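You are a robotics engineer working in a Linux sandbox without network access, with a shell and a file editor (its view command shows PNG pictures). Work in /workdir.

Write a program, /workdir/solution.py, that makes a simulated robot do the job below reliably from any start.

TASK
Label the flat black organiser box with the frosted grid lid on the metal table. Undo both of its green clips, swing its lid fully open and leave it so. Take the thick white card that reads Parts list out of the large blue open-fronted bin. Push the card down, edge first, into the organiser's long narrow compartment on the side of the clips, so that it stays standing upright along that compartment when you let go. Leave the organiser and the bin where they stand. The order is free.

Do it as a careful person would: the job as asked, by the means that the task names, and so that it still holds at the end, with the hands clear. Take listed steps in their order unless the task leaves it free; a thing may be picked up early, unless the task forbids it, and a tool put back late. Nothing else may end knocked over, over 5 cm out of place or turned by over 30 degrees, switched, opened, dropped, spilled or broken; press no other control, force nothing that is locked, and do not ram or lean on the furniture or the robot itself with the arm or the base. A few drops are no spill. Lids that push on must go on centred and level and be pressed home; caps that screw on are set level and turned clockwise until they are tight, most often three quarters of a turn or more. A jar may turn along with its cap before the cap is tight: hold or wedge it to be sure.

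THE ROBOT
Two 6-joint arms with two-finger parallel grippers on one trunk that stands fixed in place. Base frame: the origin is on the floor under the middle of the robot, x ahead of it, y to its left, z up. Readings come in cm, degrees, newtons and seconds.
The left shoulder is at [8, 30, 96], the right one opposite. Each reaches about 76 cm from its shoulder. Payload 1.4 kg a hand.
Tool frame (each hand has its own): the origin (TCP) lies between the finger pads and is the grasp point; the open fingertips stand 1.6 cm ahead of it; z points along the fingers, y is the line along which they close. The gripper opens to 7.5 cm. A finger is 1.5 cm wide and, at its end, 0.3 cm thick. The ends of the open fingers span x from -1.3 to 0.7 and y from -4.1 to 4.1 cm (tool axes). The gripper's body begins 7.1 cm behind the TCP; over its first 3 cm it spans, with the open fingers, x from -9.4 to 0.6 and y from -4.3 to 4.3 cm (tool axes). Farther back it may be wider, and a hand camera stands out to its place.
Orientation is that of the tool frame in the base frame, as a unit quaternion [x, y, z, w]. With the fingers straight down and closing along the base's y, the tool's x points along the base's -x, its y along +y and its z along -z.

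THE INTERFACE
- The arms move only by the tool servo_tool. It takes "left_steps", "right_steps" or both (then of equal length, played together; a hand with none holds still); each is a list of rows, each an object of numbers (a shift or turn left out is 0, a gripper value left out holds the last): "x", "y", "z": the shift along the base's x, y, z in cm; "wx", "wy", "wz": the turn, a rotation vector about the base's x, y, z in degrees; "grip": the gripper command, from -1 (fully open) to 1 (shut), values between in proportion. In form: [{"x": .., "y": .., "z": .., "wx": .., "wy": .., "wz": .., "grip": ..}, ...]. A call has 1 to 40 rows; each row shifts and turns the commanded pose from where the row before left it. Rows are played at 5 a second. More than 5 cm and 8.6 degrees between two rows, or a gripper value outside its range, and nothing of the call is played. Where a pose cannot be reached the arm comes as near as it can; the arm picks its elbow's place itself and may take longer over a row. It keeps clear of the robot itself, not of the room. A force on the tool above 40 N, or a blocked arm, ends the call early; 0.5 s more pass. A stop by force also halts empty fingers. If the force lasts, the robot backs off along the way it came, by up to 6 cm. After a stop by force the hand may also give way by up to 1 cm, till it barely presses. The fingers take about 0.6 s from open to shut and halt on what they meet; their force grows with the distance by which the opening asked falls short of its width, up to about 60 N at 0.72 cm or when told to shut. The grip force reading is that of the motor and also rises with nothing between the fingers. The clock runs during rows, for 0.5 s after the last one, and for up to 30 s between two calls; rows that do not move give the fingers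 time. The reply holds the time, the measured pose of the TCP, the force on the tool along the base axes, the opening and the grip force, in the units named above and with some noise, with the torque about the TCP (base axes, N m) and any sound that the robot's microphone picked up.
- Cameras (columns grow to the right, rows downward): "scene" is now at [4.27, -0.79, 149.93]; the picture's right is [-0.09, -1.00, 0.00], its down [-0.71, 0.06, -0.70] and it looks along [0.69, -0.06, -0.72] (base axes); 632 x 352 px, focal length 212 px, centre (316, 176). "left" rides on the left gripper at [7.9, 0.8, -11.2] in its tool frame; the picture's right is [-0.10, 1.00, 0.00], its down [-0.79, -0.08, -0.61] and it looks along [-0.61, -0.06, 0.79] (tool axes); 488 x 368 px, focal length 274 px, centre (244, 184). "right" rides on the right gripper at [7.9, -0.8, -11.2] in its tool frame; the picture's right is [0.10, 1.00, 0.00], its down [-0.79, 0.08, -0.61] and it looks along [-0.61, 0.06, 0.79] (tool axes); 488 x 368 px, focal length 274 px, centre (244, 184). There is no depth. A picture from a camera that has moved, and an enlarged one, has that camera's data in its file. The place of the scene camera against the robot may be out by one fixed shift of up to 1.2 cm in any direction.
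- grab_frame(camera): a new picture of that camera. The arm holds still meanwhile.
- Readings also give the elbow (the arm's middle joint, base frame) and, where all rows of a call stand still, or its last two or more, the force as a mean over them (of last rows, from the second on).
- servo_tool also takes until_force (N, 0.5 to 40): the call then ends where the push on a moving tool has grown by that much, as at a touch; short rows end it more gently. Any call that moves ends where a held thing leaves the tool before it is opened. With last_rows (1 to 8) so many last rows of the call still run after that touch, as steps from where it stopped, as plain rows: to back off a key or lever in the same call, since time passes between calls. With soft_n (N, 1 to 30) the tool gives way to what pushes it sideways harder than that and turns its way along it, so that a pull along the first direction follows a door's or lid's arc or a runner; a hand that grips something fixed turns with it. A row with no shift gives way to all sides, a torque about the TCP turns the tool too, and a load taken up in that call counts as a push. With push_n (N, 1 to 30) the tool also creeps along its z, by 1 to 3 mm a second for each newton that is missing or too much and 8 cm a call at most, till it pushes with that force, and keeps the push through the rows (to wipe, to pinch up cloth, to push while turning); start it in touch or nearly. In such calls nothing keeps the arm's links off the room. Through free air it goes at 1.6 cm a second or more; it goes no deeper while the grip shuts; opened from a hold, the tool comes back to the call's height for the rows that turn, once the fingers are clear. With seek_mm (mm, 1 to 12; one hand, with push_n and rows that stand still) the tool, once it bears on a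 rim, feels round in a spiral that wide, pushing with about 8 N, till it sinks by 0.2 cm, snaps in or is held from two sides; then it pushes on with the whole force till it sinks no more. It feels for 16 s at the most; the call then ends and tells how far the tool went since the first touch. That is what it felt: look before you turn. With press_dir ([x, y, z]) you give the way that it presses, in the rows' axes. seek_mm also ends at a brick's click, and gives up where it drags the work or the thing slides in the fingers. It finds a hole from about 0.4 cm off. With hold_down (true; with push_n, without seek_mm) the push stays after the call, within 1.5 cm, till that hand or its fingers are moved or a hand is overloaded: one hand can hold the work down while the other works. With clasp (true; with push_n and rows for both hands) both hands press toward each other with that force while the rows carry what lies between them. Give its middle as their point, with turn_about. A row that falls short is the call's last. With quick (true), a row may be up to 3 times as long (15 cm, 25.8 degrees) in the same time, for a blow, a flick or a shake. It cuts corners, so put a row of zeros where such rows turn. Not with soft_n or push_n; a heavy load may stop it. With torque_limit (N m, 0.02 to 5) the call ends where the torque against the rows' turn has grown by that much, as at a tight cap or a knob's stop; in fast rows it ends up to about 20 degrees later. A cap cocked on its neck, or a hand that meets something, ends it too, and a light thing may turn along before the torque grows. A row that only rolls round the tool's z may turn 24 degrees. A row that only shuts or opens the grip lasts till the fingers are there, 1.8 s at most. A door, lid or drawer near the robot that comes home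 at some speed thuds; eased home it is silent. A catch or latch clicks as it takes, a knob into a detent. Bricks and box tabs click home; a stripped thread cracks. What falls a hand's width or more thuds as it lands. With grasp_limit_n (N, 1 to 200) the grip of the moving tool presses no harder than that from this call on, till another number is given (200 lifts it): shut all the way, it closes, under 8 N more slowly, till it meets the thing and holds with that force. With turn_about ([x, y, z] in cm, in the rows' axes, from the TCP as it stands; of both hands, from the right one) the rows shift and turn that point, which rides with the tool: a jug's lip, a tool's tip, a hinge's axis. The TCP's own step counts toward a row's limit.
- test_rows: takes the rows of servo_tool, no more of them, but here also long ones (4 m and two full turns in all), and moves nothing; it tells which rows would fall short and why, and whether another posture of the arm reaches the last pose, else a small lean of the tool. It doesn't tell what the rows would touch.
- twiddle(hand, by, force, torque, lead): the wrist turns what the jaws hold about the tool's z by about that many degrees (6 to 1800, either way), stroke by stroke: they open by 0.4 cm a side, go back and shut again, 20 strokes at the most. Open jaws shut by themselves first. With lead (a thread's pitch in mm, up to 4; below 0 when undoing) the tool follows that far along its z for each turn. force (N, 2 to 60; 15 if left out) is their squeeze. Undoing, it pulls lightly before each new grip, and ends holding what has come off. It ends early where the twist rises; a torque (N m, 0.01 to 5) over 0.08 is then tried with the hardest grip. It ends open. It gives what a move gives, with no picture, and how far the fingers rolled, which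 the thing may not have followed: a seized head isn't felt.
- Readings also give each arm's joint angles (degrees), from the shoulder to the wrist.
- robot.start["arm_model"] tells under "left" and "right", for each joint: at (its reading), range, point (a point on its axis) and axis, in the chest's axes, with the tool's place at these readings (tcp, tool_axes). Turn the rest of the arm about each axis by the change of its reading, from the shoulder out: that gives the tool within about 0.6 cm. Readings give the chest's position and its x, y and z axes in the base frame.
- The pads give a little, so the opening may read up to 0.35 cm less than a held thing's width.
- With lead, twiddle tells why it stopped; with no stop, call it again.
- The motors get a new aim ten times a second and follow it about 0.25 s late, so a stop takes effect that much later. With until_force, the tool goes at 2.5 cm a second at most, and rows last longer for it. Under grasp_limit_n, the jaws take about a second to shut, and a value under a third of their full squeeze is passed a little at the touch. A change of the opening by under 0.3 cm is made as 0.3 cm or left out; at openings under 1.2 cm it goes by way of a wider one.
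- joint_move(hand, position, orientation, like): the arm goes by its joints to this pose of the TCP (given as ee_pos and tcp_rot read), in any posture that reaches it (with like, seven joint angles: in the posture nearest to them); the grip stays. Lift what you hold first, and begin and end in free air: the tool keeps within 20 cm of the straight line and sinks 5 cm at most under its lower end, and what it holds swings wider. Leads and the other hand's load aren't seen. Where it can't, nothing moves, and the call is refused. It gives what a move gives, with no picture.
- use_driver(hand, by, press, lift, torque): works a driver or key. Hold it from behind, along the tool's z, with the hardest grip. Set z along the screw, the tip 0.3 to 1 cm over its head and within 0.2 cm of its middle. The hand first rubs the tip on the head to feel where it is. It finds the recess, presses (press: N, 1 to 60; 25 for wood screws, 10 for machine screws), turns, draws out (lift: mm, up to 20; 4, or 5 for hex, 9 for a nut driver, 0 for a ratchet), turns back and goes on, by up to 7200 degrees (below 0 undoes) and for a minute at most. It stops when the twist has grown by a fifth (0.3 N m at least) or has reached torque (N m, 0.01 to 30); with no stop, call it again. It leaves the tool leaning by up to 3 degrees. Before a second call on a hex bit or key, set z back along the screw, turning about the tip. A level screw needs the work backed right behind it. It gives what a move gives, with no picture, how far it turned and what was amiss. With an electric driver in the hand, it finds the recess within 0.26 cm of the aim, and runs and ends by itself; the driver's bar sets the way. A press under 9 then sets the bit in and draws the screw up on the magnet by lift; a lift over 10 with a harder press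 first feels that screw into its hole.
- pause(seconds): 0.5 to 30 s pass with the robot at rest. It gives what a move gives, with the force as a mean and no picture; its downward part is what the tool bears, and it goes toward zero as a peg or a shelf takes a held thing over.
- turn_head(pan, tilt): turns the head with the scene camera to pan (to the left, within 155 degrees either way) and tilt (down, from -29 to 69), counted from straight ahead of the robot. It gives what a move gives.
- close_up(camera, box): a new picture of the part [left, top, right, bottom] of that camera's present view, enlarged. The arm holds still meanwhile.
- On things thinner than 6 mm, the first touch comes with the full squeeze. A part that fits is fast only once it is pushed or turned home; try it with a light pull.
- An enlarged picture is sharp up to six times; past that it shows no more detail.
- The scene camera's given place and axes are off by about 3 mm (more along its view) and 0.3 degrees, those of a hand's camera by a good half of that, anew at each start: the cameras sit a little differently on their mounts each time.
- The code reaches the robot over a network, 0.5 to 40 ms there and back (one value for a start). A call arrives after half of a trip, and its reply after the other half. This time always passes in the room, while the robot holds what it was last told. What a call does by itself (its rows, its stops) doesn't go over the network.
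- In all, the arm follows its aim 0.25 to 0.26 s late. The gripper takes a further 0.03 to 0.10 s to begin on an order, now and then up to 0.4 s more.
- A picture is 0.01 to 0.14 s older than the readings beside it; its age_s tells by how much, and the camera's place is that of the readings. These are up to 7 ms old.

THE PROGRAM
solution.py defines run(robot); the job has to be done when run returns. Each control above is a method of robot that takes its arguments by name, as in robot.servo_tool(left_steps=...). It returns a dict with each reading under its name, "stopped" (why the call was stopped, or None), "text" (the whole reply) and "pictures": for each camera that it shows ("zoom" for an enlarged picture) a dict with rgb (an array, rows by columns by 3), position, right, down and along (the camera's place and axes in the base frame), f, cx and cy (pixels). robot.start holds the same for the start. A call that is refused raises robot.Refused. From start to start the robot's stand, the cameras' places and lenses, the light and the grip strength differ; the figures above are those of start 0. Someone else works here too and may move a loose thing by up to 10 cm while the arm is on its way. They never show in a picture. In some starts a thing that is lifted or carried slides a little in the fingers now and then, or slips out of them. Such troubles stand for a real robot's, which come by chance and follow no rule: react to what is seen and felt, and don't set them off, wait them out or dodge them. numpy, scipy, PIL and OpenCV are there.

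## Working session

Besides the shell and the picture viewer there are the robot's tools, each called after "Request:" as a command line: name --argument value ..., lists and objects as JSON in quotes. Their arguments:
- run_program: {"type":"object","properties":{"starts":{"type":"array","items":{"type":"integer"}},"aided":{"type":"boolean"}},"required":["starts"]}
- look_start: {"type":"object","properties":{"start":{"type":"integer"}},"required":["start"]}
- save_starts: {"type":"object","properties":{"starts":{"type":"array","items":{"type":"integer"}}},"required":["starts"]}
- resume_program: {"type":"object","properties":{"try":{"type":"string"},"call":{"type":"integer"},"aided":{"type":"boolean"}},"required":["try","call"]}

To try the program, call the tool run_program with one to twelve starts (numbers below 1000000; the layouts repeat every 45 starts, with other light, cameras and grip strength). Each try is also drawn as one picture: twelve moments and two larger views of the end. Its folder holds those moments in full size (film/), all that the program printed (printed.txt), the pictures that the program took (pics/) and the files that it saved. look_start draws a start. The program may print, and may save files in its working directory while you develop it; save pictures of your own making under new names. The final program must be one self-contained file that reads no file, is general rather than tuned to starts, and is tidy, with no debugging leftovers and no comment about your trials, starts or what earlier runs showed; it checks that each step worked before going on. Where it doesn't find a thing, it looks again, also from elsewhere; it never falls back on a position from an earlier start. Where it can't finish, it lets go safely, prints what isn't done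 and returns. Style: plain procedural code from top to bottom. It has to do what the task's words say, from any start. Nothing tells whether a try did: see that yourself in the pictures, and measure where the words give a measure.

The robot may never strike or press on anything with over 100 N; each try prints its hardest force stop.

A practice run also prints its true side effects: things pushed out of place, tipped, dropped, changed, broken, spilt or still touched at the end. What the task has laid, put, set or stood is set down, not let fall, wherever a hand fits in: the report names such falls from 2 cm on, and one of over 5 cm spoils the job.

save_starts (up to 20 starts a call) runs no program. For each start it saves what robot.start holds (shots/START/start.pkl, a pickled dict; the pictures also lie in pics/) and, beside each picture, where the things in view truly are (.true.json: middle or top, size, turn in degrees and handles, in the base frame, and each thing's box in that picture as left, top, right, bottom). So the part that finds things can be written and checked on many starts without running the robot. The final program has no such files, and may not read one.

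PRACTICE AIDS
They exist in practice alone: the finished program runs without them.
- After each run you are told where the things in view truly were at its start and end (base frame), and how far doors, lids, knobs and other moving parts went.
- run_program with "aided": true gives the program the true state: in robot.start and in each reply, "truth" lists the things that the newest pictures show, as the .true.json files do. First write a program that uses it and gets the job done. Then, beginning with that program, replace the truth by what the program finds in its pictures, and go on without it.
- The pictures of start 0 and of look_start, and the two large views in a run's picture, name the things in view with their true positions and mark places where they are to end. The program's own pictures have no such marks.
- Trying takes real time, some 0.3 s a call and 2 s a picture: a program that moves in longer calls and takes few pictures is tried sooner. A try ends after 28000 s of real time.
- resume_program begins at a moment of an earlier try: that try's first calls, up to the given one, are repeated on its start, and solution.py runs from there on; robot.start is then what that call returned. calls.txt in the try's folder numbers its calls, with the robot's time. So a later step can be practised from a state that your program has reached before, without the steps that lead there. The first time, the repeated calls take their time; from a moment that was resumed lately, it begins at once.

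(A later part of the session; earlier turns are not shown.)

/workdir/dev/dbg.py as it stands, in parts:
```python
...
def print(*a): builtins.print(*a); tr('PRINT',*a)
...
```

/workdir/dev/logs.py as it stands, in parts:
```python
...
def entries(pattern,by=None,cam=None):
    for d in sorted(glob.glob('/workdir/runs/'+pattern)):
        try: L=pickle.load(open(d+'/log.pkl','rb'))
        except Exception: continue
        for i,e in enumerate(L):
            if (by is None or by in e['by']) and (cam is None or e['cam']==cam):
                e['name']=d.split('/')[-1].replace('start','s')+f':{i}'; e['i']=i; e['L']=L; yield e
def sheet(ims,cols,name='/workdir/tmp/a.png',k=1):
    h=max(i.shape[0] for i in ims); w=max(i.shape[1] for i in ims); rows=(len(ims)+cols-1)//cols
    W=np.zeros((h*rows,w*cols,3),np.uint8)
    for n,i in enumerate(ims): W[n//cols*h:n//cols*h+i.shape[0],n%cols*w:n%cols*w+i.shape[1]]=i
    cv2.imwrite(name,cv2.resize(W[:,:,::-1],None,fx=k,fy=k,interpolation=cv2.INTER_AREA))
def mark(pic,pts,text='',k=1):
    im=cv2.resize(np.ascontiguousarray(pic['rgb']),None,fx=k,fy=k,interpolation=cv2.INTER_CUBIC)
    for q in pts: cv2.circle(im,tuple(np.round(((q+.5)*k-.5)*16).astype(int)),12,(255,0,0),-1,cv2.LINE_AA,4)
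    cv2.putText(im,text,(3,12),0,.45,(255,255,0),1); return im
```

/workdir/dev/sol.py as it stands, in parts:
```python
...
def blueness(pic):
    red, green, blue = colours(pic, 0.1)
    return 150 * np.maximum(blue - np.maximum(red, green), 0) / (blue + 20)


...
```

```bash
cd /workdir; cat dev/sol.py; cat dev/dbg.py
```

```text
"""Undo the organiser's clips, swing its lid open and stand the "Parts list" card in it.

Lengths are in cm, angles in degrees. The organiser's own frame has its origin on the
table under its middle, x from the clips toward the hinge and z up.
"""
import itertools

import cv2
import numpy as np
from scipy.ndimage import gaussian_filter1d, map_coordinates
from scipy.optimize import least_squares
from scipy.spatial.transform import Rotation


# ---------------------------------------------------------------- geometry

def turned(x=0, y=0, z=0):
    return Rotation.from_rotvec([x, y, z], degrees=True).as_matrix()


def turn_between(start, end):
    return Rotation.from_matrix(end @ start.T).as_rotvec(degrees=True)


def pointing(pitch, yaw=0, roll=0):
    """Tool axes with the fingers swung forward from straight down by pitch."""
    return turned(z=yaw) @ turned(y=-pitch) @ np.diag([-1.0, 1, -1]) @ turned(z=roll)


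def cuboid(x, y, z):
    return np.array(list(itertools.product(x, y, z)), float)


def on(thing, points):
    """Points of a thing's own frame in the base frame."""
    return np.asarray(points, float) @ thing["axes"].T + thing["origin"]


def upright(x, y, z, yaw):
    return {"origin": np.array([x, y, z]), "axes": turned(z=yaw), "yaw": yaw}


EDGES = [(a, a | bit) for a in range(8) for bit in (1, 2, 4) if not a & bit]
CLIP_Y = (-8, 8)
CLIP_PIVOT = np.array([-7.6, 0, 2.2])
CLIP = np.array([cuboid((-8.9, -8.55), (-2, 2), (1.85, 2.67)),
                 cuboid((-8.9, -8.55), (-2, 2), (4.8, 5.95)),
                 cuboid((-8.9, -7.7), (-2, 2), (5.93, 6.28)),
                 cuboid((-8.9, -8.55), (-2, -1.28), (2.6, 4.9)),
                 cuboid((-8.9, -8.55), (1.28, 2), (2.6, 4.9)),
                 cuboid((-8.6, -7.65), (-2, -1.28), (1.85, 2.6)),
                 cuboid((-8.6, -7.65), (1.28, 2), (1.85, 2.6))])
LID_PIVOT = np.array([7.4, 0, 5.3])
LID_GRID = np.vstack([np.linspace([x, -10, 0.3], [x, 10, 0.3], 30) for x in (-11.1, -7.4, -3.7)]
                     + [np.linspace([-13, y, 0.3], [-2, y, 0.3], 15) for y in 3.6 * np.arange(-2.5, 3)])
COMPARTMENT_X = -3.7
FLOOR_Z = 0.4
RIM_Z = 5.0
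BIN = cuboid((-10.3, 10.3), (-11.55, 7.5), (0, 12.5))[None]

# The card's frame: origin in the middle of its lower edge, the lettered face toward -x.
CARD_EDGES = np.array([cuboid((-0.6, 0.6), (-7.5, 7.5), (16.45, 16.5)),
                       cuboid((-0.6, 0.6), (7.45, 7.5), (8, 16.5))])
LETTERS = np.array([[-0.6, y, z] for y, z in (
    (4.98, 11.5), (1.56, 10.62), (-0.72, 10.93), (-2.72, 11.0), (-5.05, 10.72),
    (3.07, 5.56), (1.61, 5.03), (1.62, 7.13), (-0.58, 5.02), (-2.86, 5.32))])
CARD_GRIP = np.array([0, 2.7, 14.8])
CARD_WEIGHT = 2.0


def clip_solids(box, angles):
    return on(box, np.concatenate([(CLIP - CLIP_PIVOT) @ turned(y=-angle).T + CLIP_PIVOT + [0, y, 0]
                                   for angle, y in zip(angles, CLIP_Y)]))


def on_lid(angle, points):
    """Points given from the hinge of the shut lid, in the organiser's frame."""
    return np.asarray(points, float) @ turned(y=angle).T + LID_PIVOT


# ---------------------------------------------------------------- arms

SIDE = {"left": 1, "right": -1}
JOINT_STIFFNESS = np.array([80, 80, 80, 80, 10, 10, 10.0])
readings = {}


def tool(hand):
    return (np.array(readings[hand + "_ee_pos"]),
            Rotation.from_quat(readings[hand + "_tcp_rot"]).as_matrix())


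def play(robot, hand, rows, **options):
    readings.update(robot.servo_tool(**{hand + "_steps": rows}, **options))
    if readings["stopped"]:
        raise RuntimeError(f"the {hand} hand was stopped: {readings['stopped']}")


def shift(robot, hand, by, turn=(0, 0, 0), step=3.0):
    count = int(max(np.linalg.norm(by) / step, np.linalg.norm(turn) / 7)) + 1
    row = dict(zip(("x", "y", "z", "wx", "wy", "wz"), (np.r_[by, turn] / count).tolist()))
    for first in range(0, count, 40):
        play(robot, hand, [row] * min(40, count - first))


def move(robot, hand, position, axes, passes=1, step=3.0):
    """Go to a pose; further passes take out what the soft joints leave of the error."""
    for _ in range(passes):
        now, now_axes = tool(hand)
        shift(robot, hand, position - now, turn_between(now_axes, axes), step)


def grip(robot, hand, gap, force=200):
    play(robot, hand, [{"grip": 1 - gap / 3.75}], grasp_limit_n=force)


def give_for(robot, hand, force):
    """Shift and turn of the command that makes the soft arm push with this force at its tips."""
    model = robot.start["arm_model"][hand]
    turn, offset, axes, points = np.eye(3), np.zeros(3), [], []
    for axis, point, rest, angle in zip(np.array(model["axis"]), np.array(model["point"]),
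                                        model["at"], readings[hand + "_joint angles"]):
        axes.append(turn @ axis)
        points.append(turn @ point + offset)
        joint = turned(*axis * (angle - rest))
        offset, turn = offset + turn @ (point - joint @ point), turn @ joint
    tcp = turn @ model["tcp"] + offset
    tips = tcp + 1.6 * turn @ model["tool_axes"][2]
    bend = np.cross(axes, tips - points) @ force / 100 / JOINT_STIFFNESS
    return bend @ np.cross(axes, tcp - points), np.degrees(bend @ axes)


def pitch_to_reach(hand, position, least):
    """The farther from its shoulder a hand works, the flatter it has to point."""
    distance = np.hypot(position[0] - 8, position[1] - 30 * SIDE[hand])
    return float(np.clip(2.4 * (distance - 39), least, 65))


def park(robot, hand):
    home = np.array([27, 38 * SIDE[hand], 104.0])
    position, axes = tool(hand)
    if np.linalg.norm(position - home) < 3:
        return
    if position[0] > 33 and abs(position[1]) < 28:
        move(robot, hand, np.array([31, position[1], max(position[2], 102)]), axes)
    move(robot, hand, home, pointing(45))


# ---------------------------------------------------------------- pictures

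def picture(robot, camera):
    return robot.grab_frame(camera=camera)["pictures"][camera]


def close_up(robot, whole, points):
    """An enlarged scene picture that holds these points."""
    pixels = project(whole, points).reshape(-1, 2)
    size = np.array(whole["rgb"].shape[1::-1])
    half = size * np.clip((np.ptp(pixels, axis=0) / size).max(), 1 / 6, 1) / 2
    middle = np.clip((pixels.min(0) + pixels.max(0)) / 2, half, size - half)
    box = np.r_[middle - half, middle + half].round().astype(int).tolist()
    return robot.close_up(camera="scene", box=box)["pictures"]["zoom"]


def project(pic, points):
    seen = (points - pic["position"]) @ np.array([pic["right"], pic["down"], pic["along"]]).T
    return pic["f"] * seen[..., :2] / np.maximum(seen[..., 2:], 1) + [pic["cx"] - 0.5, pic["cy"] - 0.5]


def ray(pic, pixel):
    across = (np.asarray(pixel) + 0.5 - [pic["cx"], pic["cy"]]) / pic["f"]
    return across @ np.array([pic["right"], pic["down"]]) + pic["along"]


def sample(image, pixels, order=1):
    return map_coordinates(image, [pixels[..., 1], pixels[..., 0]], order=order, mode="nearest")


def draw(pic, solids):
    mask = np.zeros(pic["rgb"].shape[:2], np.uint8)
    for corners in project(pic, solids):
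        cv2.fillConvexPoly(mask, cv2.convexHull(np.round(corners * 16).astype(np.int32)), 1, shift=4)
    return mask


def colours(pic, blur=0.8):
    return cv2.split(cv2.GaussianBlur(pic["rgb"].astype(np.float32), (0, 0), blur))


def greenness(pic):
    red, green, blue = colours(pic, 0.1)
    return np.maximum(np.minimum(green - red, 4 * (green - blue) + 20), 0)


def green_mask(pic):
    red, green, blue = colours(pic)
    return ((green > 1.6 * red + 15) & (green > 1.05 * blue)).astype(np.uint8)


def blue_mask(pic):
    red, green, blue = colours(pic)
    return (blue > 1.7 * np.maximum(red, green) + 6).astype(np.uint8)


def blueness(pic):
    red, green, blue = colours(pic, 0.1)
    return 150 * np.maximum(blue - np.maximum(red, green), 0) / (blue + 20)


def whiteness(pic):
    return pic["rgb"].min(2).astype(np.float32)


def white_in_bin(pic):
    """Whiteness inside the outline of the largest blue patch."""
    contours, _ = cv2.findContours(blue_mask(pic), cv2.RETR_EXTERNAL, cv2.CHAIN_APPROX_SIMPLE)
    inside = np.zeros(pic["rgb"].shape[:2], np.uint8)
    if contours:
        cv2.fillConvexPoly(inside, cv2.convexHull(max(contours, key=cv2.contourArea)), 1)
    return whiteness(pic) * cv2.erode(inside, np.ones((5, 5)))


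def patches(mask, least, most=np.inf):
    """Middles of a mask's patches of this size, the largest first."""
    _, _, stats, middles = cv2.connectedComponentsWithStats(mask.astype(np.uint8))
    areas = stats[:, cv2.CC_STAT_AREA]
    return middles[[i for i in np.argsort(-areas) if i and least < areas[i] < most]]


def outline(pic, solids):
    """Points on the solids' silhouette: as blends of their corners, in pixels, and their normals."""
    corners = project(pic, solids).reshape(-1, 2)
    blends, normals = [np.zeros((0, len(corners)))], [np.zeros((0, 2))]
    for first, (a, b) in itertools.product(range(0, len(corners), 8), EDGES):
        along = corners[first + b] - corners[first + a]
        count = int(min(np.linalg.norm(along), 400) / 4)
        if count:
            blend = np.zeros((count, len(corners)))
            blend[:, first + a] = (np.arange(count) + 0.5) / count
            blend[:, first + b] = 1 - blend[:, first + a]
            blends.append(blend)
            normals.append(np.tile([along[1], -along[0]] / np.linalg.norm(along), (count, 1)))
    blends, normals, mask = np.vstack(blends), np.vstack(normals), draw(pic, solids)
    pixels = project(pic, blends @ solids.reshape(-1, 3))
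    outward = sample(mask, pixels - 1.6 * normals, 0).astype(int) - sample(mask, pixels + 1.6 * normals, 0)
    keep = (outward != 0) & (pixels > 3).all(1) & (pixels < np.array(mask.shape[::-1]) - 4).all(1)
    return blends[keep], pixels[keep], (normals * outward[:, None])[keep]


def fit(pic, image, model, guess, spread, start=None, reaches=(20, 14, 10, 7, 5, 3, 3)):
    """Tune a model's figures till its silhouette lies where the image falls off.

    Gives the figures and the share of the silhouette that found its edge.
    """
    figures = np.array(guess if start is None else start, float)
    prior = 1 / np.square(spread)
    for reach in reaches:
        blends, pixels, normals = outline(pic, model(figures))
        if len(pixels) < 20:
            return figures, 0.0
        offsets = np.arange(-reach, reach + 0.1, 0.25)
        profiles = sample(image, pixels[:, None] + offsets[:, None] * normals[:, None])
        fall = -4 * gaussian_filter1d(profiles, 3, axis=1, order=1, mode="nearest")
        edges = pixels + offsets[np.argmax(fall * np.exp(-0.5 * (offsets / reach) ** 2), 1), None] * normals
        found = fall.max(1) > 4

        def misfit(values):
            return ((project(pic, blends @ model(values).reshape(-1, 3)) - edges) * normals).sum(1)[found]

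        for _ in range(3):
            errors = misfit(figures)
            slopes = np.array([misfit(figures + nudge) - errors for nudge in 0.01 * np.eye(len(figures))]) / 0.01
            weighted = slopes * 0.25 / (1 + (4 * errors / reach) ** 2)
            figures -= np.linalg.solve(weighted @ slopes.T + np.diag(prior),
                                       weighted @ errors + prior * (figures - guess))
    return figures, (abs(misfit(figures)) < 1.2).sum() / len(pixels)


def best_shift(pic, image, solids, reach):
    """The shift across the view that lays the solids on the most of the image, and that amount."""
    shape = cv2.GaussianBlur(draw(pic, solids).astype(np.float32), (0, 0), 2)
    padded = np.pad(image.astype(np.float32), reach)
    _, amount, _, place = cv2.minMaxLoc(cv2.matchTemplate(padded, shape, cv2.TM_CCORR))
    distance = (solids.mean((0, 1)) - pic["position"]) @ pic["along"]
    across = (np.array(place) - reach) * distance / pic["f"]
    return across @ np.array([pic["right"], pic["down"]]), amount


def overlap(pic, mask, solids):
    """How well the solids cover the mask round about them, from 0 to 1."""
    shape = draw(pic, solids)
    near = cv2.dilate(shape, np.ones((31, 31), np.uint8))
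    return (shape & mask).sum() / max((shape | mask & near).sum(), 1)


# ---------------------------------------------------------------- finding things

def clip_pairs(pic):
    """Pairs of green spots that may be the clips, with the pose they suggest; darkest wall first."""
    pairs = []
    for spots in itertools.permutations(patches(cv2.dilate(green_mask(pic), np.ones((3, 3))), 25, 900), 2):
        right, left = [-way / way[2] for way in ray(pic, spots)]
        apart = left - right
        yaw = np.degrees(np.arctan2(-apart[0], apart[1]))
        middle = pic["position"] + (left + right) / 2 * np.ptp(CLIP_Y) / np.linalg.norm(apart)
        if abs(yaw) < 60 and 25 < middle[0] < 75 and abs(middle[1]) < 50 and 65 < middle[2] < 110:
            pose = np.r_[middle - turned(z=yaw) @ [-9, 0, 3.5], yaw]
            wall = on(upright(*pose), np.linspace([-7.4, -5, 3], [-7.4, 5, 3], 11))
            pairs.append((np.median(sample(pic["rgb"].max(2), project(pic, wall))), spots, pose))
    return [pair[1:] for pair in sorted(pairs, key=lambda pair: pair[0])[:2]]


def fit_organiser(whole, spots, pose, pic):
    """Fit the clips in an enlarged picture, trying each of them shut and undone."""
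    def model(figures):
        return clip_solids(upright(*figures[:4]), figures[4:])

    def off_the_spots(trial, angles):
        return (project(whole, model(np.r_[trial, angles]).reshape(2, -1, 3).mean(1)) - spots).ravel()

    mask, image, results = green_mask(pic), greenness(pic), []
    for angles in itertools.product((0, 72), repeat=2):
        guess = np.r_[least_squares(off_the_spots, pose, args=(angles,)).x, angles]
        guess[:3] += best_shift(pic, mask, model(guess), 20)[0]
        figures, _ = fit(pic, image, model, guess, [3, 3, 3, 10, 10, 10], reaches=(10, 10, 7, 7, 5, 5, 3, 3))
        results.append((overlap(pic, mask, model(figures)), figures))
    score, figures = max(results, key=lambda result: result[0])
    return {**upright(*figures[:4]), "clips": figures[4:], "whole": whole, "view": pic} if score > 0.6 else None


def see_organiser(robot):
    """The organiser as the scene camera shows it now, or None."""
    whole = picture(robot, "scene")
    for spots, pose in clip_pairs(whole):
        surroundings = on(upright(*pose), cuboid((-12, 8), (-14, 14), (0, 27)))
        box = fit_organiser(whole, spots, pose, close_up(robot, whole, surroundings))
        if box:
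            return box
    return None


def find_organiser(robot):
    """Take both hands out of the view and look for the organiser, turning the head if need be."""
    for hand in SIDE:
        park(robot, hand)
    for pan, tilt in ((0, 50), (-25, 55), (25, 55), (0, 35)):
        if np.abs(np.subtract(readings["head pan, tilt"], (pan, tilt))).max() > 2:
            readings.update(robot.turn_head(pan=pan, tilt=tilt))
< truncated lines 350-417 >
...     distances = np.linalg.norm(pixels[..., None, :] - spots, axis=-1)
        return spots[distances.argmin(-1)], distances.min(-1)

    trials = []
    for droop, lean in itertools.product(range(-32, 33, 4), (-12, -6, 0, 6, 12)):
        pixels = project(pic, on(card(np.r_[0, 0, 0, droop, lean, 0]), LETTERS))
        matches, distances = pair_up(pixels + (spots - pixels[[3, 8], None]).reshape(-1, 1, 2))
        costs = np.minimum(distances, 12).sum(1)
        trials.append((costs.min(), matches[costs.argmin()], distances[costs.argmin()]))
    _, matches, distances = min(trials, key=lambda trial: trial[0])
    change = np.zeros(6)
    for limit in (12, 4, 1.5):
        good = distances < limit
        if good.sum() < 7:
            return None
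        change = least_squares(lambda trial: (project(pic, on(card(trial), LETTERS)) - matches)[good].ravel(),
                               change, loss="soft_l1", f_scale=0.5).x
        matches, distances = pair_up(project(pic, on(card(change), LETTERS)))
    return card(change)


def sight(robot, hand, solids, image_of, mask_of):
    """Compare solids that the scene camera placed with the hand camera's view of them.

    Gives the shift and turn by which the hand truly lies off its readings.
    """
    pic, tcp = picture(robot, hand), tool(hand)[0]

    def model(error):
        return (solids - tcp - error[:3]) @ turned(*error[3:]) + tcp

    start = np.r_[-best_shift(pic, mask_of(pic), solids, 70)[0], 0, 0, 0]
    error, share = fit(pic, image_of(pic), model, np.zeros(6), [1.5, 1.5, 1.5, 4, 4, 4], start)
    if share < 0.45 or np.linalg.norm(error[:3]) > 3 or np.linalg.norm(error[3:]) > 10:
        raise RuntimeError(f"the {hand} hand does not see its work where it was")
    return error[:3], turned(*error[3:])


def sight_clips(robot, hand, box):
    return sight(robot, hand, clip_solids(box, box["clips"]), greenness, green_mask)


# ---------------------------------------------------------------- the clips

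def swing_clip(robot, hand, box, pivot):
    """Pull the gripped clip round its pivot, harder where its catch holds it."""
    start, start_axes = tool(hand)
    arm = np.array([-1.0, 0, 3.8])
    held = start_axes.T @ (pivot + box["axes"] @ arm - start)
    aim, aim_axes, force, last = start, start_axes, 1.5, 0
    for _ in range(24):
        position, axes = tool(hand)
        now = box["axes"].T @ (position + axes @ held - pivot)
        angle = np.degrees(np.arctan2(-now[0], now[2]) - np.arctan2(-arm[0], arm[2]))
        if angle > 74 or (angle > 62 and force > 4):
            break
        force, last = (min(force + 1, 8) if angle - last < 4 else 2), angle
        goal = min(angle + 8, 78)
        tangent = box["axes"] @ turned(y=-angle) @ [-arm[2], 0, arm[0]] / np.linalg.norm(arm)
        give, give_turn = give_for(robot, hand, force * tangent)
        axes = turned(*box["axes"][:, 1] * -0.3 * goal) @ start_axes
        position = pivot + box["axes"] @ turned(y=-goal) @ arm - axes @ held + give
        axes = turned(*give_turn) @ axes
        shift(robot, hand, position - aim, turn_between(aim_axes, axes), step=0.6)
        aim, aim_axes = position, axes
    position, axes = tool(hand)
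    shift(robot, hand, position - aim, turn_between(aim_axes, axes))


def undo_clip(robot, box, y):
    """One hand holds the light box down by its lid while the other takes the clip by its sides."""
    side = np.sign(y)
    hand, holder = ("left", "right") if side > 0 else ("right", "left")
    rest = on(box, [-3, -3.5 * side, 5.9])
    holding = pointing(pitch_to_reach(holder, rest, 22), box["yaw"] + 35 * side)
    rest = rest - holding @ [0.3, 0, 1.6]
    top = on(box, [-8.25, y, 5.85])
    working = pointing(pitch_to_reach(hand, top, 35), box["yaw"])
    top = top - 1.6 * working[:, 2]

    grip(robot, holder, 0)
    move(robot, holder, on(box, [-16, -8 * side, 16]), holding)
    move(robot, holder, rest + [0, 0, 4], holding)
    grip(robot, hand, 7.5)
    move(robot, hand, on(box, [-18, 1.5 * y, 14]), working)
    move(robot, hand, on(box, [-12.5, y, 9]), working, passes=2)
    off, _ = sight_clips(robot, hand, box)

    move(robot, holder, rest - off + [0, 0, 1], holding, passes=2, step=1.5)
    shift(robot, holder, [0, 0, -1.3], step=0.5)
    press, press_turn = give_for(robot, holder, [0, 0, -12])
    press, press_turn = np.array([press, press_turn]) * min(1, 8.5 / np.linalg.norm(press))
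    shift(robot, holder, press, press_turn, step=0.5)
    try:
        off, tilt = sight_clips(robot, hand, box)
        grip(robot, hand, 5.6)
        move(robot, hand, top - off - 1.5 * working[:, 2], tilt.T @ working, passes=2)
        move(robot, hand, top - off, tilt.T @ working, passes=2, step=0.5)
        grip(robot, hand, 0, force=12)
        if not 3.4 < readings[hand + "_finger_gap"] < 4.5:
            raise RuntimeError("the fingers missed the clip")
        swing_clip(robot, hand, box, on(box, CLIP_PIVOT + [0, y, 0]) - off)
    finally:
        grip(robot, hand, 5.6)
        shift(robot, hand, box["axes"] @ [-3, 0, 5])
        shift(robot, holder, -press, -press_turn, step=1)
        shift(robot, holder, [0, 0, 5])


# ---------------------------------------------------------------- the lid

def swing_lid(robot, box, angle):
    """Lift the lid's lip on the lower of two open fingers and carry it round to its stop."""
    axes = pointing(75, box["yaw"], -90)
    finger = axes @ [-0.3, 3.75, 1.6]
    grip(robot, "right", 7.5)
    move(robot, "right", on(box, [-18, -2, 12]), pointing(60, box["yaw"], -60))
    move(robot, "right", on(box, [-12, -2, 3.8]) - finger, axes, passes=2)
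    off, tilt = sight_clips(robot, "right", box)

    def finger_to(point, passes=1, step=1.0):
        move(robot, "right", on(box, point) - finger - off, tilt.T @ axes, passes, step)

    if angle < 15:
        finger_to([-9, -2, 3.8], passes=2)
        finger_to([-7.3, -2, 3.6], passes=2, step=0.5)
        shift(robot, "right", box["axes"] @ [0.3, 0, 3.6], step=0.5)
    else:
        finger_to(on_lid(max(angle - 20, 7), [-19, -2, -0.3]))
    for goal in np.linspace(max(angle - 20, 10), 110, 9):
        finger_to(on_lid(goal, [-13.3, -2, -0.3]))
    shift(robot, "right", box["axes"] @ [-3, 0, 0.5], step=0.5)
    shift(robot, "right", box["axes"] @ [-10, 0, 0])


# ---------------------------------------------------------------- the card

def take_card(robot, bin_, card):
    """Grip the card by its faces near its upper corner and lift it out; gives its pose in the hand."""
    axes = card["axes"] @ pointing(80, -90)
    hold = on(card, CARD_GRIP)
    back = card["axes"][:, 1]
    grip(robot, "left", 7.5)
    move(robot, "left", hold + 15 * back + [0, 0, 8], pointing(40, card["yaw"] - 90))
    move(robot, "left", hold + 10 * back + [0, 0, 7], pointing(40, card["yaw"] - 90), passes=2)
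    sight(robot, "left", on(card, CARD_EDGES), whiteness, white_in_bin)
    move(robot, "left", hold + 8 * back + [0, 0, 1], axes, passes=2)
    off, tilt = sight(robot, "left", on(bin_, BIN), blueness, blue_mask)
    grip(robot, "left", 5.5)
    move(robot, "left", hold - off, tilt.T @ axes, passes=2, step=1.5)
    grip(robot, "left", 0)
    if not 0.9 < readings["left_finger_gap"] < 1.35:
        raise RuntimeError("the fingers do not hold the card alone")
    position, axes = tool("left")
    sag, sag_turn = give_for(robot, "left", [0, 0, CARD_WEIGHT])
    shift(robot, "left", sag + [0, 0, 2], sag_turn, step=0.7)
    for height in (4, 16):
        move(robot, "left", position + [0, 0, height], axes, step=1.5)
    return {"origin": axes.T @ (card["origin"] - off - position), "axes": axes.T @ card["axes"]}


def stance(box, card):
    """The card's foot, and its droop, lean and twist, in the organiser's frame."""
    return (box["axes"].T @ (card["origin"] - box["origin"]),
            box["axes"].T @ turn_between(box["axes"], card["axes"]))


def carry_card(robot, box, held, y, height, passes=2, step=1.5):
    """Bring the card upright over the compartment with its lower edge at this height."""
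    axes = box["axes"] @ held["axes"].T
    move(robot, "left", on(box, [COMPARTMENT_X, y, height]) - axes @ held["origin"], axes, passes, step)


def see_held_card(robot, held):
    """Measure the organiser and the card in one picture; gives them and the card's pose in the hand."""
    position, axes = tool("left")
    for _ in range(2):
        box = see_organiser(robot)
        card = box and read_card(box["view"], {"origin": position + axes @ held["origin"],
                                               "axes": axes @ held["axes"]})
        if card:
            return box, card, {"origin": axes.T @ (card["origin"] - position), "axes": axes.T @ card["axes"]}
    raise RuntimeError("the card is not seen over the organiser")


def stand_card(robot, box, held):
    """Lower the card into the compartment, plumb it, push it to the floor and let go once it stands."""
    y = -0.5
    carry_card(robot, box, held, y + 6, 14, passes=1, step=3)
    carry_card(robot, box, held, y, RIM_Z + 3)
    box, card, held = see_held_card(robot, held)
    carry_card(robot, box, held, y, RIM_Z + 1.5)
    for _ in range(8):
        carry_card(robot, box, held, y, FLOOR_Z + 1.2, step=1)
        box, card, held = see_held_card(robot, held)
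        foot, (droop, lean, twist) = stance(box, card)
        if abs(lean) > 1.2 or abs(droop) > 2 or abs(twist) > 4 or abs(foot[0] - COMPARTMENT_X) > 1:
            continue
        press, press_turn = give_for(robot, "left", [0, 0, -CARD_WEIGHT - 1])
        shift(robot, "left", press + [0, 0, FLOOR_Z - foot[2]], press_turn, step=0.3)
        box, card, _ = see_held_card(robot, held)
        foot, (droop, lean, twist) = stance(box, card)
        if abs(lean) < 2.2 and foot[2] < FLOOR_Z + 0.6:
            for gap in (1.8, 2.6, 7.5):
                grip(robot, "left", gap)
            robot.pause(seconds=1)
            box, card, held = see_held_card(robot, held)
            if stands(box, card):
                shift(robot, "left", [0, 0, 8], step=1.5)
                return
            grip(robot, "left", 0)
        shift(robot, "left", -press, -press_turn, step=0.5)
    raise RuntimeError("the card would not stand")


def stands(box, card):
    foot, (droop, lean, twist) = stance(box, card)
    return (abs(foot[0] - COMPARTMENT_X) < 2.5 and abs(foot[1]) < 4.5 and foot[2] < FLOOR_Z + 1
            and max(abs(droop), abs(lean)) < 4 and abs(twist) < 12)


# ---------------------------------------------------------------- the job

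def run(robot):
    readings.update(robot.start)
    for _ in range(6):
        box = find_organiser(robot)
        shut = [y for y, angle in zip(CLIP_Y, box["clips"]) if angle < 55]
        if not shut:
            break
        try:
            undo_clip(robot, box, shut[0])
        except RuntimeError as trouble:
            print(trouble)
    else:
        return
    for _ in range(4):
        angle = lid_angle(box)
        if angle > 98:
            break
        try:
            swing_lid(robot, box, angle)
        except RuntimeError as trouble:
            print(trouble)
        box = find_organiser(robot)
    else:
        return
    for _ in range(4):
        try:
            held = take_card(robot, *find_bin_and_card(robot, box))
            stand_card(robot, box, held)
            break
        except RuntimeError as trouble:
            print(trouble)
            if 0.9 < readings["left_finger_gap"] < 1.35:
                return
            grip(robot, "left", 7.5)
            shift(robot, "left", [0, 0, 5])
            box = find_organiser(robot)
    box = find_organiser(robot)
    card = read_card(box["view"], {"origin": on(box, [COMPARTMENT_X, 0, FLOOR_Z]), "axes": box["axes"]})
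    print("done" if card and stands(box, card) else "not done")


import pickle, inspect, builtins
np.set_printoptions(precision=2,suppress=True,linewidth=170)
LOG=[]; TRUTH={}; TR=open('trace.txt','w')
def tr(*a): builtins.print(f"{readings.get('time',0):5.0f}",*a,file=TR,flush=True)
def print(*a): builtins.print(*a); tr('PRINT',*a)
def tr_truth(*names):
    T=TRUTH; g=lambda n,*k:' '.join(str(T[n].get(x)) for x in k) if n in T else ''
    d=dict(clips=g('near organiser front clip','now')+' '+g('near organiser rear clip','now'),lid=g('near organiser lid','now'),org=g('parts organiser','centre','yaw','tilt'),bin=g('stacking bin','centre','yaw'),card=g('parts manual','centre','yaw','tilt','foot_top_z'))
    return '| '+' '.join(f'{n} {d[n]}' for n in names) if T else ''
class Spy:
    def __init__(s,r): s.r=r; s.start=dict(r.start); s.Refused=r.Refused; s.start.setdefault('arm_model',None); s.note(r.start,'start')
    def note(s,rep,name):
        for t in rep.get('truth') or []:
            old=TRUTH.get(t['name'])
            if old and t['name'] in('parts organiser','stacking bin','parts manual') and np.linalg.norm(np.subtract(old['centre'],t['centre']))>1.0 and not(t['name']=='parts manual' and 0.7<rep.get('left_finger_gap',readings['left_finger_gap'])<1.6):
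                tr('JUMP',t['name'],old['centre'],'->',t['centre'],t['yaw'],t['tilt'],'L',rep.get('left_ee_pos'),'R',rep.get('right_ee_pos'))
            TRUTH[t['name']]=t
        by=[f.function for f in inspect.stack(0)[2:9]]
        for c,p in (rep.get('pictures') or {}).items():
            LOG.append(dict(cam=c,pic=p,r={k:v for k,v in readings.items() if k not in('pictures','truth','text')},truth=dict(TRUTH),by=by))
        if name=='servo_tool':
            odd=[l for l in rep['text'].split('\n') if not l.startswith(('time','left_','right_','chest','head','left joints','right joints','stops so far'))]
            if odd: tr('NOTE',[b for b in by if b not in('play','shift','move','w','g')][:1],' '.join(odd)[:200])
            if 'take_card' in by or 'stand_card' in by: tr('   .',rep['left_ee_pos'],rep['left_finger_gap'],tr_truth('card'))
    def __getattr__(s,n):
        f=getattr(s.r,n)
        def g(**k):
            rep=f(**k); s.note(rep,n); return rep
        return g
def wrap(name,show):
    f=globals()[name]
    def w(*a,**k):
        r=f(*a,**k); t=show(r,*a)
        if t: tr(name,t)
        return r
    globals()[name]=w
LAST={}
wrap('fit',lambda r,*a:LAST.update(fit=r))
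_sight=sight
def sight(*a):
    try: return _sight(*a)
    finally: tr('sight',a[1],a[3].__name__,LAST['fit'][0],round(LAST['fit'][1],2))
wrap('find_organiser',lambda b,*a:f"{b['origin']} {b['yaw']:.1f} {b['clips']} {tr_truth('org','clips','lid')}")
wrap('lid_angle',lambda r,*a:str(r))
wrap('find_bin_and_card',lambda r,*a:f"{r[0]['origin']} {r[0]['yaw']:.1f} {r[1]['origin']} {turn_between(turned(z=90),r[1]['axes'])} {LAST['fit'][1]:.2f} {tr_truth('bin','card')}")
wrap('stance',lambda r,*a:f"{r[0]} {r[1]} {tr_truth('card')}" if inspect.stack(0)[2].function!='stands' or 1 else '')
_run=run
def run(robot):
    try: _run(Spy(robot))
    finally:
        tr('END',tr_truth('org','clips','lid','bin','card')); pickle.dump(LOG,open('log.pkl','wb'))
```

```bash
cd /workdir; ls runs | tail -20; grep -v '^   \.' runs/021_start3/trace.txt | cut -c1-220 | tail -80
```

```text
007_start0
008_start0
009_start0
010_start0
011_start0
012_start0
013_start0
014_start0
015_start0
016_start0
017_start0
018_start0
019_start0
020_start1
020_start2
020_start3
020_start4
021_start1
021_start3
021_start4
    6 find_organiser [58.53 -9.61 85.88] 0.4 [-0.5  -0.72] | org [59.0, -10.0, 87.5] 0.0 0 clips 0.0 0.0 lid -0.0
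   16 sight right greenness [-0.51 -0.17  0.22  1.41  1.88  0.05] 0.97
   24 sight right greenness [-0.53 -0.13  0.22  1.38  1.92  0.01] 0.97
   54 find_organiser [58.27 -9.68 86.06] -0.3 [58.48 -0.43] | org [59.0, -10.0, 87.5] 0.0 0 clips 62.0 0.0 lid -0.0
   65 sight left greenness [-0.38  0.03  1.23  0.34  1.99 -1.56] 0.97
   71 sight left greenness [-0.44  0.02  1.27  0.39  1.97 -1.42] 0.95
   99 find_organiser [58.32 -9.56 86.2 ] 0.5 [62.57 74.33] | org [59.0, -10.0, 87.5] 0.0 0 clips 62.4 75.0 lid -0.0
   99 lid_angle 0
  106 sight right greenness [ 0.36  0.26 -0.16  0.45  1.63  2.13] 0.96
  130 find_organiser [58.6  -9.65 86.12] 1.1 [63.07 74.76] | org [59.2, -10.1, 87.5] 1.0 0 clips 62.7 75.0 lid 105.0
  130 lid_angle 103
  130 find_bin_and_card [60.27 22.34 86.12] 0.5 [59.85 14.13 86.52] [-0.34 -0.    0.37] 0.90 | bin [61.0, 22.0, 91.2] -90.0 card [61.0, 13.9, 93.6] -90.0 0 [85.4, 101.9]
  130    . [26.95, 37.88, 104.51] 7.46 | card [61.0, 13.9, 93.6] -90.0 0 [85.4, 101.9]
  132    . [42.18, 14.46, 109.43] 7.46 | card [61.0, 13.9, 93.6] -90.0 0 [85.4, 101.9]
  135    . [46.8, 14.11, 108.28] 7.46 | card [61.0, 13.9, 93.6] -90.0 0 [85.4, 101.9]
  136    . [47.25, 14.11, 108.42] 7.46 | card [61.0, 13.9, 93.6] -90.0 0 [85.4, 101.9]
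  136 sight left whiteness [-1.   -0.16  0.7   0.39 -2.12 -0.42] 0.73
  136    . [49.53, 13.95, 103.02] 7.46 | card [61.0, 13.9, 93.6] -90.0 0 [85.4, 101.9]
  138    . [49.11, 14.24, 102.01] 7.46 | card [61.0, 13.9, 93.6] -90.0 0 [85.4, 101.9]
  139 sight left blueness [-0.02 -0.02  0.06  0.86 -0.26  0.  ] 0.17
  139 PRINT the left hand does not see its work where it was
  144 find_organiser [58.61 -9.64 86.1 ] 1.1 [63.1  74.88] | org [59.2, -10.1, 87.5] 1.0 0 clips 62.7 75.0 lid 105.0
  144 find_bin_and_card [60.29 22.35 86.1 ] 0.5 [59.85 14.12 86.5 ] [-0.4  -0.    0.37] 0.90 | bin [61.0, 22.0, 91.2] -90.0 card [61.0, 13.9, 93.6] -90.0 0 [85.4, 101.9]
  144    . [26.91, 38.05, 103.67] 7.46 | card [61.0, 13.9, 93.6] -90.0 0 [85.4, 101.9]
  146    . [41.81, 14.23, 109.39] 7.46 | card [61.0, 13.9, 93.6] -90.0 0 [85.4, 101.9]
  148    . [47.11, 14.14, 108.19] 7.46 | card [61.0, 13.9, 93.6] -90.0 0 [85.4, 101.9]
  149    . [47.34, 13.98, 108.37] 7.46 | card [61.0, 13.9, 93.6] -90.0 0 [85.4, 101.9]
  150 sight left whiteness [-1.26 -0.14  0.72  0.33 -2.88 -0.28] 0.82
  150    . [49.35, 14.09, 102.99] 7.46 | card [61.0, 13.9, 93.6] -90.0 0 [85.4, 101.9]
  152    . [49.14, 14.34, 102.05] 7.46 | card [61.0, 13.9, 93.6] -90.0 0 [85.4, 101.9]
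  152 sight left blueness [-0.01 -0.02 -0.    0.94 -0.31 -0.01] 0.16
  152 PRINT the left hand does not see its work where it was
  158 find_organiser [58.59 -9.63 86.12] 1.2 [63.09 74.83] | org [59.2, -10.1, 87.5] 1.0 0 clips 62.7 75.0 lid 105.0
  158 find_bin_and_card [60.27 22.35 86.12] 0.5 [59.82 14.1  86.52] [-0.46 -0.    0.38] 0.90 | bin [61.0, 22.0, 91.2] -90.0 card [61.0, 13.9, 93.6] -90.0 0 [85.4, 101.9]
  158    . [26.93, 38.23, 103.7] 7.46 | card [61.0, 13.9, 93.6] -90.0 0 [85.4, 101.9]
  160    . [41.86, 14.05, 109.6] 7.46 | card [61.0, 13.9, 93.6] -90.0 0 [85.4, 101.9]
  162    . [46.84, 14.12, 108.24] 7.46 | card [61.0, 13.9, 93.6] -90.0 0 [85.4, 101.9]
  163    . [47.23, 14.07, 108.47] 7.46 | card [61.0, 13.9, 93.6] -90.0 0 [85.4, 101.9]
  164 sight left whiteness [-1.21 -0.17  0.8   0.34 -2.23 -0.25] 0.81
  164    . [49.69, 14.14, 102.74] 7.46 | card [61.0, 13.9, 93.6] -90.0 0 [85.4, 101.9]
  165    . [49.14, 14.11, 101.82] 7.46 | card [61.0, 13.9, 93.6] -90.0 0 [85.4, 101.9]
  166 sight left blueness [-0.01 -0.04 -0.    1.01 -0.32 -0.01] 0.18
  166 PRINT the left hand does not see its work where it was
  172 find_organiser [58.61 -9.64 86.1 ] 1.2 [63.15 74.79] | org [59.2, -10.1, 87.5] 1.0 0 clips 62.7 75.0 lid 105.0
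  172 find_bin_and_card [60.28 22.35 86.1 ] 0.5 [59.86 14.14 86.5 ] [-0.36 -0.    0.38] 0.90 | bin [61.0, 22.0, 91.2] -90.0 card [61.0, 13.9, 93.6] -90.0 0 [85.4, 101.9]
  172    . [26.83, 38.23, 103.5] 7.46 | card [61.0, 13.9, 93.6] -90.0 0 [85.4, 101.9]
  173    . [42.02, 14.09, 109.43] 7.46 | card [61.0, 13.9, 93.6] -90.0 0 [85.4, 101.9]
  176    . [46.89, 14.07, 108.57] 7.46 | card [61.0, 13.9, 93.6] -90.0 0 [85.4, 101.9]
  177    . [47.2, 14.24, 108.33] 7.46 | card [61.0, 13.9, 93.6] -90.0 0 [85.4, 101.9]
  177 sight left whiteness [-0.24 -0.13  0.68  0.4   0.03 -0.68] 0.68
  177    . [49.55, 14.14, 102.77] 7.46 | card [61.0, 13.9, 93.6] -90.0 0 [85.4, 101.9]
  179    . [49.16, 14.17, 102.13] 7.46 | card [61.0, 13.9, 93.6] -90.0 0 [85.4, 101.9]
  180 sight left blueness [-0.01 -0.04  0.    0.79 -0.25 -0.01] 0.17
  180 PRINT the left hand does not see its work where it was
  186 find_organiser [58.61 -9.63 86.11] 1.2 [63.11 74.84] | org [59.2, -10.1, 87.5] 1.0 0 clips 62.7 75.0 lid 105.0
  186 find_organiser [58.56 -9.63 86.18] 1.2 [63.13 74.95] | org [59.2, -10.1, 87.5] 1.0 0 clips 62.7 75.0 lid 105.0
  186 PRINT not done
  186 END | org [59.2, -10.1, 87.5] 1.0 0 clips 62.7 75.0 lid 105.0 bin [61.0, 22.0, 91.2] -90.0 card [61.0, 13.9, 93.6] -90.0 0 [85.4, 101.9]
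```

```bash
cd /workdir; sed -n 345,422p dev/sol.py; cat dev/logs.py; cat dev/t3.py | head -80
```

```text
        park(robot, hand)
    for pan, tilt in ((0, 50), (-25, 55), (25, 55), (0, 35)):
        if np.abs(np.subtract(readings["head pan, tilt"], (pan, tilt))).max() > 2:
            readings.update(robot.turn_head(pan=pan, tilt=tilt))
        box = see_organiser(robot)
        if box:
            return box
    raise RuntimeError("the organiser was not found")


def lid_angle(box):
    """The opening at which the lid's grid covers the thin bright lines of the picture."""
    pic = box["view"]
    lines = cv2.morphologyEx(cv2.GaussianBlur(whiteness(pic), (0, 0), 1), cv2.MORPH_TOPHAT, np.ones((11, 11)))
    lines = cv2.GaussianBlur(np.minimum(lines, 25), (0, 0), 1.5)
    return max(range(112), key=lambda angle: sample(lines, project(pic, on(box, on_lid(angle, LID_GRID)))).mean())


def fit_card_in_bin(pic, bin_):
    """Search the bin for the card's white top and near edge, then fit them."""
    line = np.vstack([np.linspace([0, -4, 16.5], [0, 7.5, 16.5], 20), np.linspace([0, 7.5, 16], [0, 7.5, 9], 10)])
    feet = on(bin_, cuboid(np.arange(-6, 6.1, 0.5), np.arange(-13, 11, 0.4), [FLOOR_Z]))[:, None]
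    white, trials = cv2.GaussianBlur(white_in_bin(pic), (0, 0), 2), []
    for yaw in range(45, 136, 5):
        middle, left, right = [sample(white, project(pic, feet + (line + [x, 0, 0]) @ turned(z=yaw).T)).mean(1)
                               for x in (0, 1.3, -1.3)]
        scores = middle - 0.6 * left - 0.3 * right
        trials.append((scores.max(), np.r_[feet[scores.argmax(), 0], yaw, 0]))
    score, guess = max(trials, key=lambda trial: trial[0])

    def card(figures):
        return {**upright(*figures[:4]), "axes": turned(z=figures[3]) @ turned(y=figures[4])}

    figures, share = fit(pic, whiteness(pic), lambda figures: on(card(figures), CARD_EDGES), guess,
                         [2, 2, 0.02, 8, 8], reaches=(8, 8, 6, 5, 3, 3))
    return card(figures) if score > 50 and share > 0.4 else None


def find_bin_and_card(robot, box):
    """The large blue bin on the organiser's table, and the card that stands in it."""
    whole, table = box["whole"], box["origin"][2]
    for way in ray(whole, patches(blue_mask(whole), 800)):
        middle = whole["position"] + way * (table + 6 - whole["position"][2]) / way[2]
        if not (way[2] < 0 and 30 < middle[0] < 80 and abs(middle[1]) < 60):
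            continue
        pic = close_up(robot, whole, middle + cuboid((-13, 13), (-16, 16), (-6, 10)))
        guess = np.r_[middle[:2], table, 0]
        fits = [fit(pic, blueness(pic), lambda figures: on(upright(*figures), BIN), guess + [0, 0, 0, yaw],
                    [5, 5, 0.02, 15], reaches=(40, 30, 20, 14, 10, 7, 5, 3)) for yaw in (-20, 0, 20)]
        figures, share = max(fits, key=lambda result: result[1])
        card = fit_card_in_bin(pic, upright(*figures)) if share > 0.4 else None
        if card:
            return upright(*figures), card
    raise RuntimeError("no card was found standing in the bin")


def read_card(pic, expected):
    """The card's pose from the middles of its printed letters, or None if they are not seen."""
    grey = np.mean(colours(pic, 0.6), axis=0)
    paper = cv2.morphologyEx(grey, cv2.MORPH_CLOSE, np.ones((19, 19)))
    spots = patches((grey < 0.55 * paper) & (paper > 70), 10, 1500)
    middle = LETTERS.mean(0)
    spots = spots[np.linalg.norm(spots - project(pic, on(expected, middle)), axis=1) < 0.2 * pic["f"]]
    if len(spots) < 7:
        return None

    def card(change):
        axes = expected["axes"] @ turned(*change[3:])
        return {"origin": on(expected, middle) + change[:3] - axes @ middle, "axes": axes}

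    def pair_up(pixels):
        distances = np.linalg.norm(pixels[..., None, :] - spots, axis=-1)
        return spots[distances.argmin(-1)], distances.min(-1)

    trials = []
    for droop, lean in itertools.product(range(-32, 33, 4), (-12, -6, 0, 6, 12)):
        pixels = project(pic, on(card(np.r_[0, 0, 0, droop, lean, 0]), LETTERS))
        matches, distances = pair_up(pixels + (spots - pixels[[3, 8], None]).reshape(-1, 1, 2))
import pickle,glob,cv2,numpy as np
def entries(pattern,by=None,cam=None):
    for d in sorted(glob.glob('/workdir/runs/'+pattern)):
        try: L=pickle.load(open(d+'/log.pkl','rb'))
        except Exception: continue
        for i,e in enumerate(L):
            if (by is None or by in e['by']) and (cam is None or e['cam']==cam):
                e['name']=d.split('/')[-1].replace('start','s')+f':{i}'; e['i']=i; e['L']=L; yield e
def sheet(ims,cols,name='/workdir/tmp/a.png',k=1):
    h=max(i.shape[0] for i in ims); w=max(i.shape[1] for i in ims); rows=(len(ims)+cols-1)//cols
    W=np.zeros((h*rows,w*cols,3),np.uint8)
    for n,i in enumerate(ims): W[n//cols*h:n//cols*h+i.shape[0],n%cols*w:n%cols*w+i.shape[1]]=i
    cv2.imwrite(name,cv2.resize(W[:,:,::-1],None,fx=k,fy=k,interpolation=cv2.INTER_AREA))
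def mark(pic,pts,text='',k=1):
    im=cv2.resize(np.ascontiguousarray(pic['rgb']),None,fx=k,fy=k,interpolation=cv2.INTER_CUBIC)
    for q in pts: cv2.circle(im,tuple(np.round(((q+.5)*k-.5)*16).astype(int)),12,(255,0,0),-1,cv2.LINE_AA,4)
    cv2.putText(im,text,(3,12),0,.45,(255,255,0),1); return im
import sys,time; sys.path.insert(0,'/workdir/dev'); from logs import *
exec(open('/workdir/dev/sol.py').read())
np.set_printoptions(precision=2,suppress=True,linewidth=170)
for e in entries('020_start[24]','find_organiser','zoom'):
    whole=e['L'][e['i']-1]['pic']; t=time.time(); b=fit_organiser(whole,*clip_pairs(whole)[0],e['pic'])
    print(e['name'],b['origin'],round(b['yaw'],1),b['clips'],lid_angle(b),round(time.time()-t,1))
class R:
    def close_up(s,**k): return {'pictures':{'zoom':s.pic}}
for s,i in ((1,21),(3,25),(4,12)):
    e=list(entries(f'020_start{s}'))[i]; r=R(); r.pic=e['pic']; whole=e['L'][i-2]['pic']; b=fit_organiser(whole,*clip_pairs(whole)[0],e['L'][i-1]['pic'])
    t=time.time(); bn,c=find_bin_and_card(r,b); o=b['origin']-e['truth']['parts organiser']['centre']+[0,0,2.5]
    print(o,bn['origin']-o,bn['yaw'],c['origin']-o,turn_between(turned(z=90),c['axes']),time.time()-t)
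for s,i in ((1,24),(4,15),(4,16)):
    e=list(entries(f'020_start{s}'))[i]; t=time.time(); m=e['truth']['parts manual']; c=read_card(e['pic'],upright(*(np.array(m['centre'])-[0,1,8.25]),0))
    print(c and (on(c,[0,0,8.25]),turn_between(np.eye(3),c['axes'])),m['centre'],m['yaw'],m['tilt'],time.time()-t)
```

```bash
cd /workdir; cat > dev/t4.py <<'E'
import sys; sys.path.insert(0,'/workdir/dev'); from logs import *
exec(open('/workdir/dev/sol.py').read())
ims=[]
for e in entries('021_start[134]','take_card','left'):
    p=e['pic']; print(e['name'])
    if len(ims)<12 and not ('s3' in e['name'] and e['i']>22):
        ims.append(mark(p,[],e['name'])); ims.append(np.dstack([np.clip(blueness(p)*2,0,255).astype(np.uint8)]*3))
sheet(ims,4,k=0.7)
E
python dev/t4.py
```

```text
021_s1:17
021_s1:18
021_s3:17
021_s3:18
021_s3:22
021_s3:23
021_s3:27
021_s3:28
021_s3:32
021_s3:33
021_s4:17
021_s4:18
```

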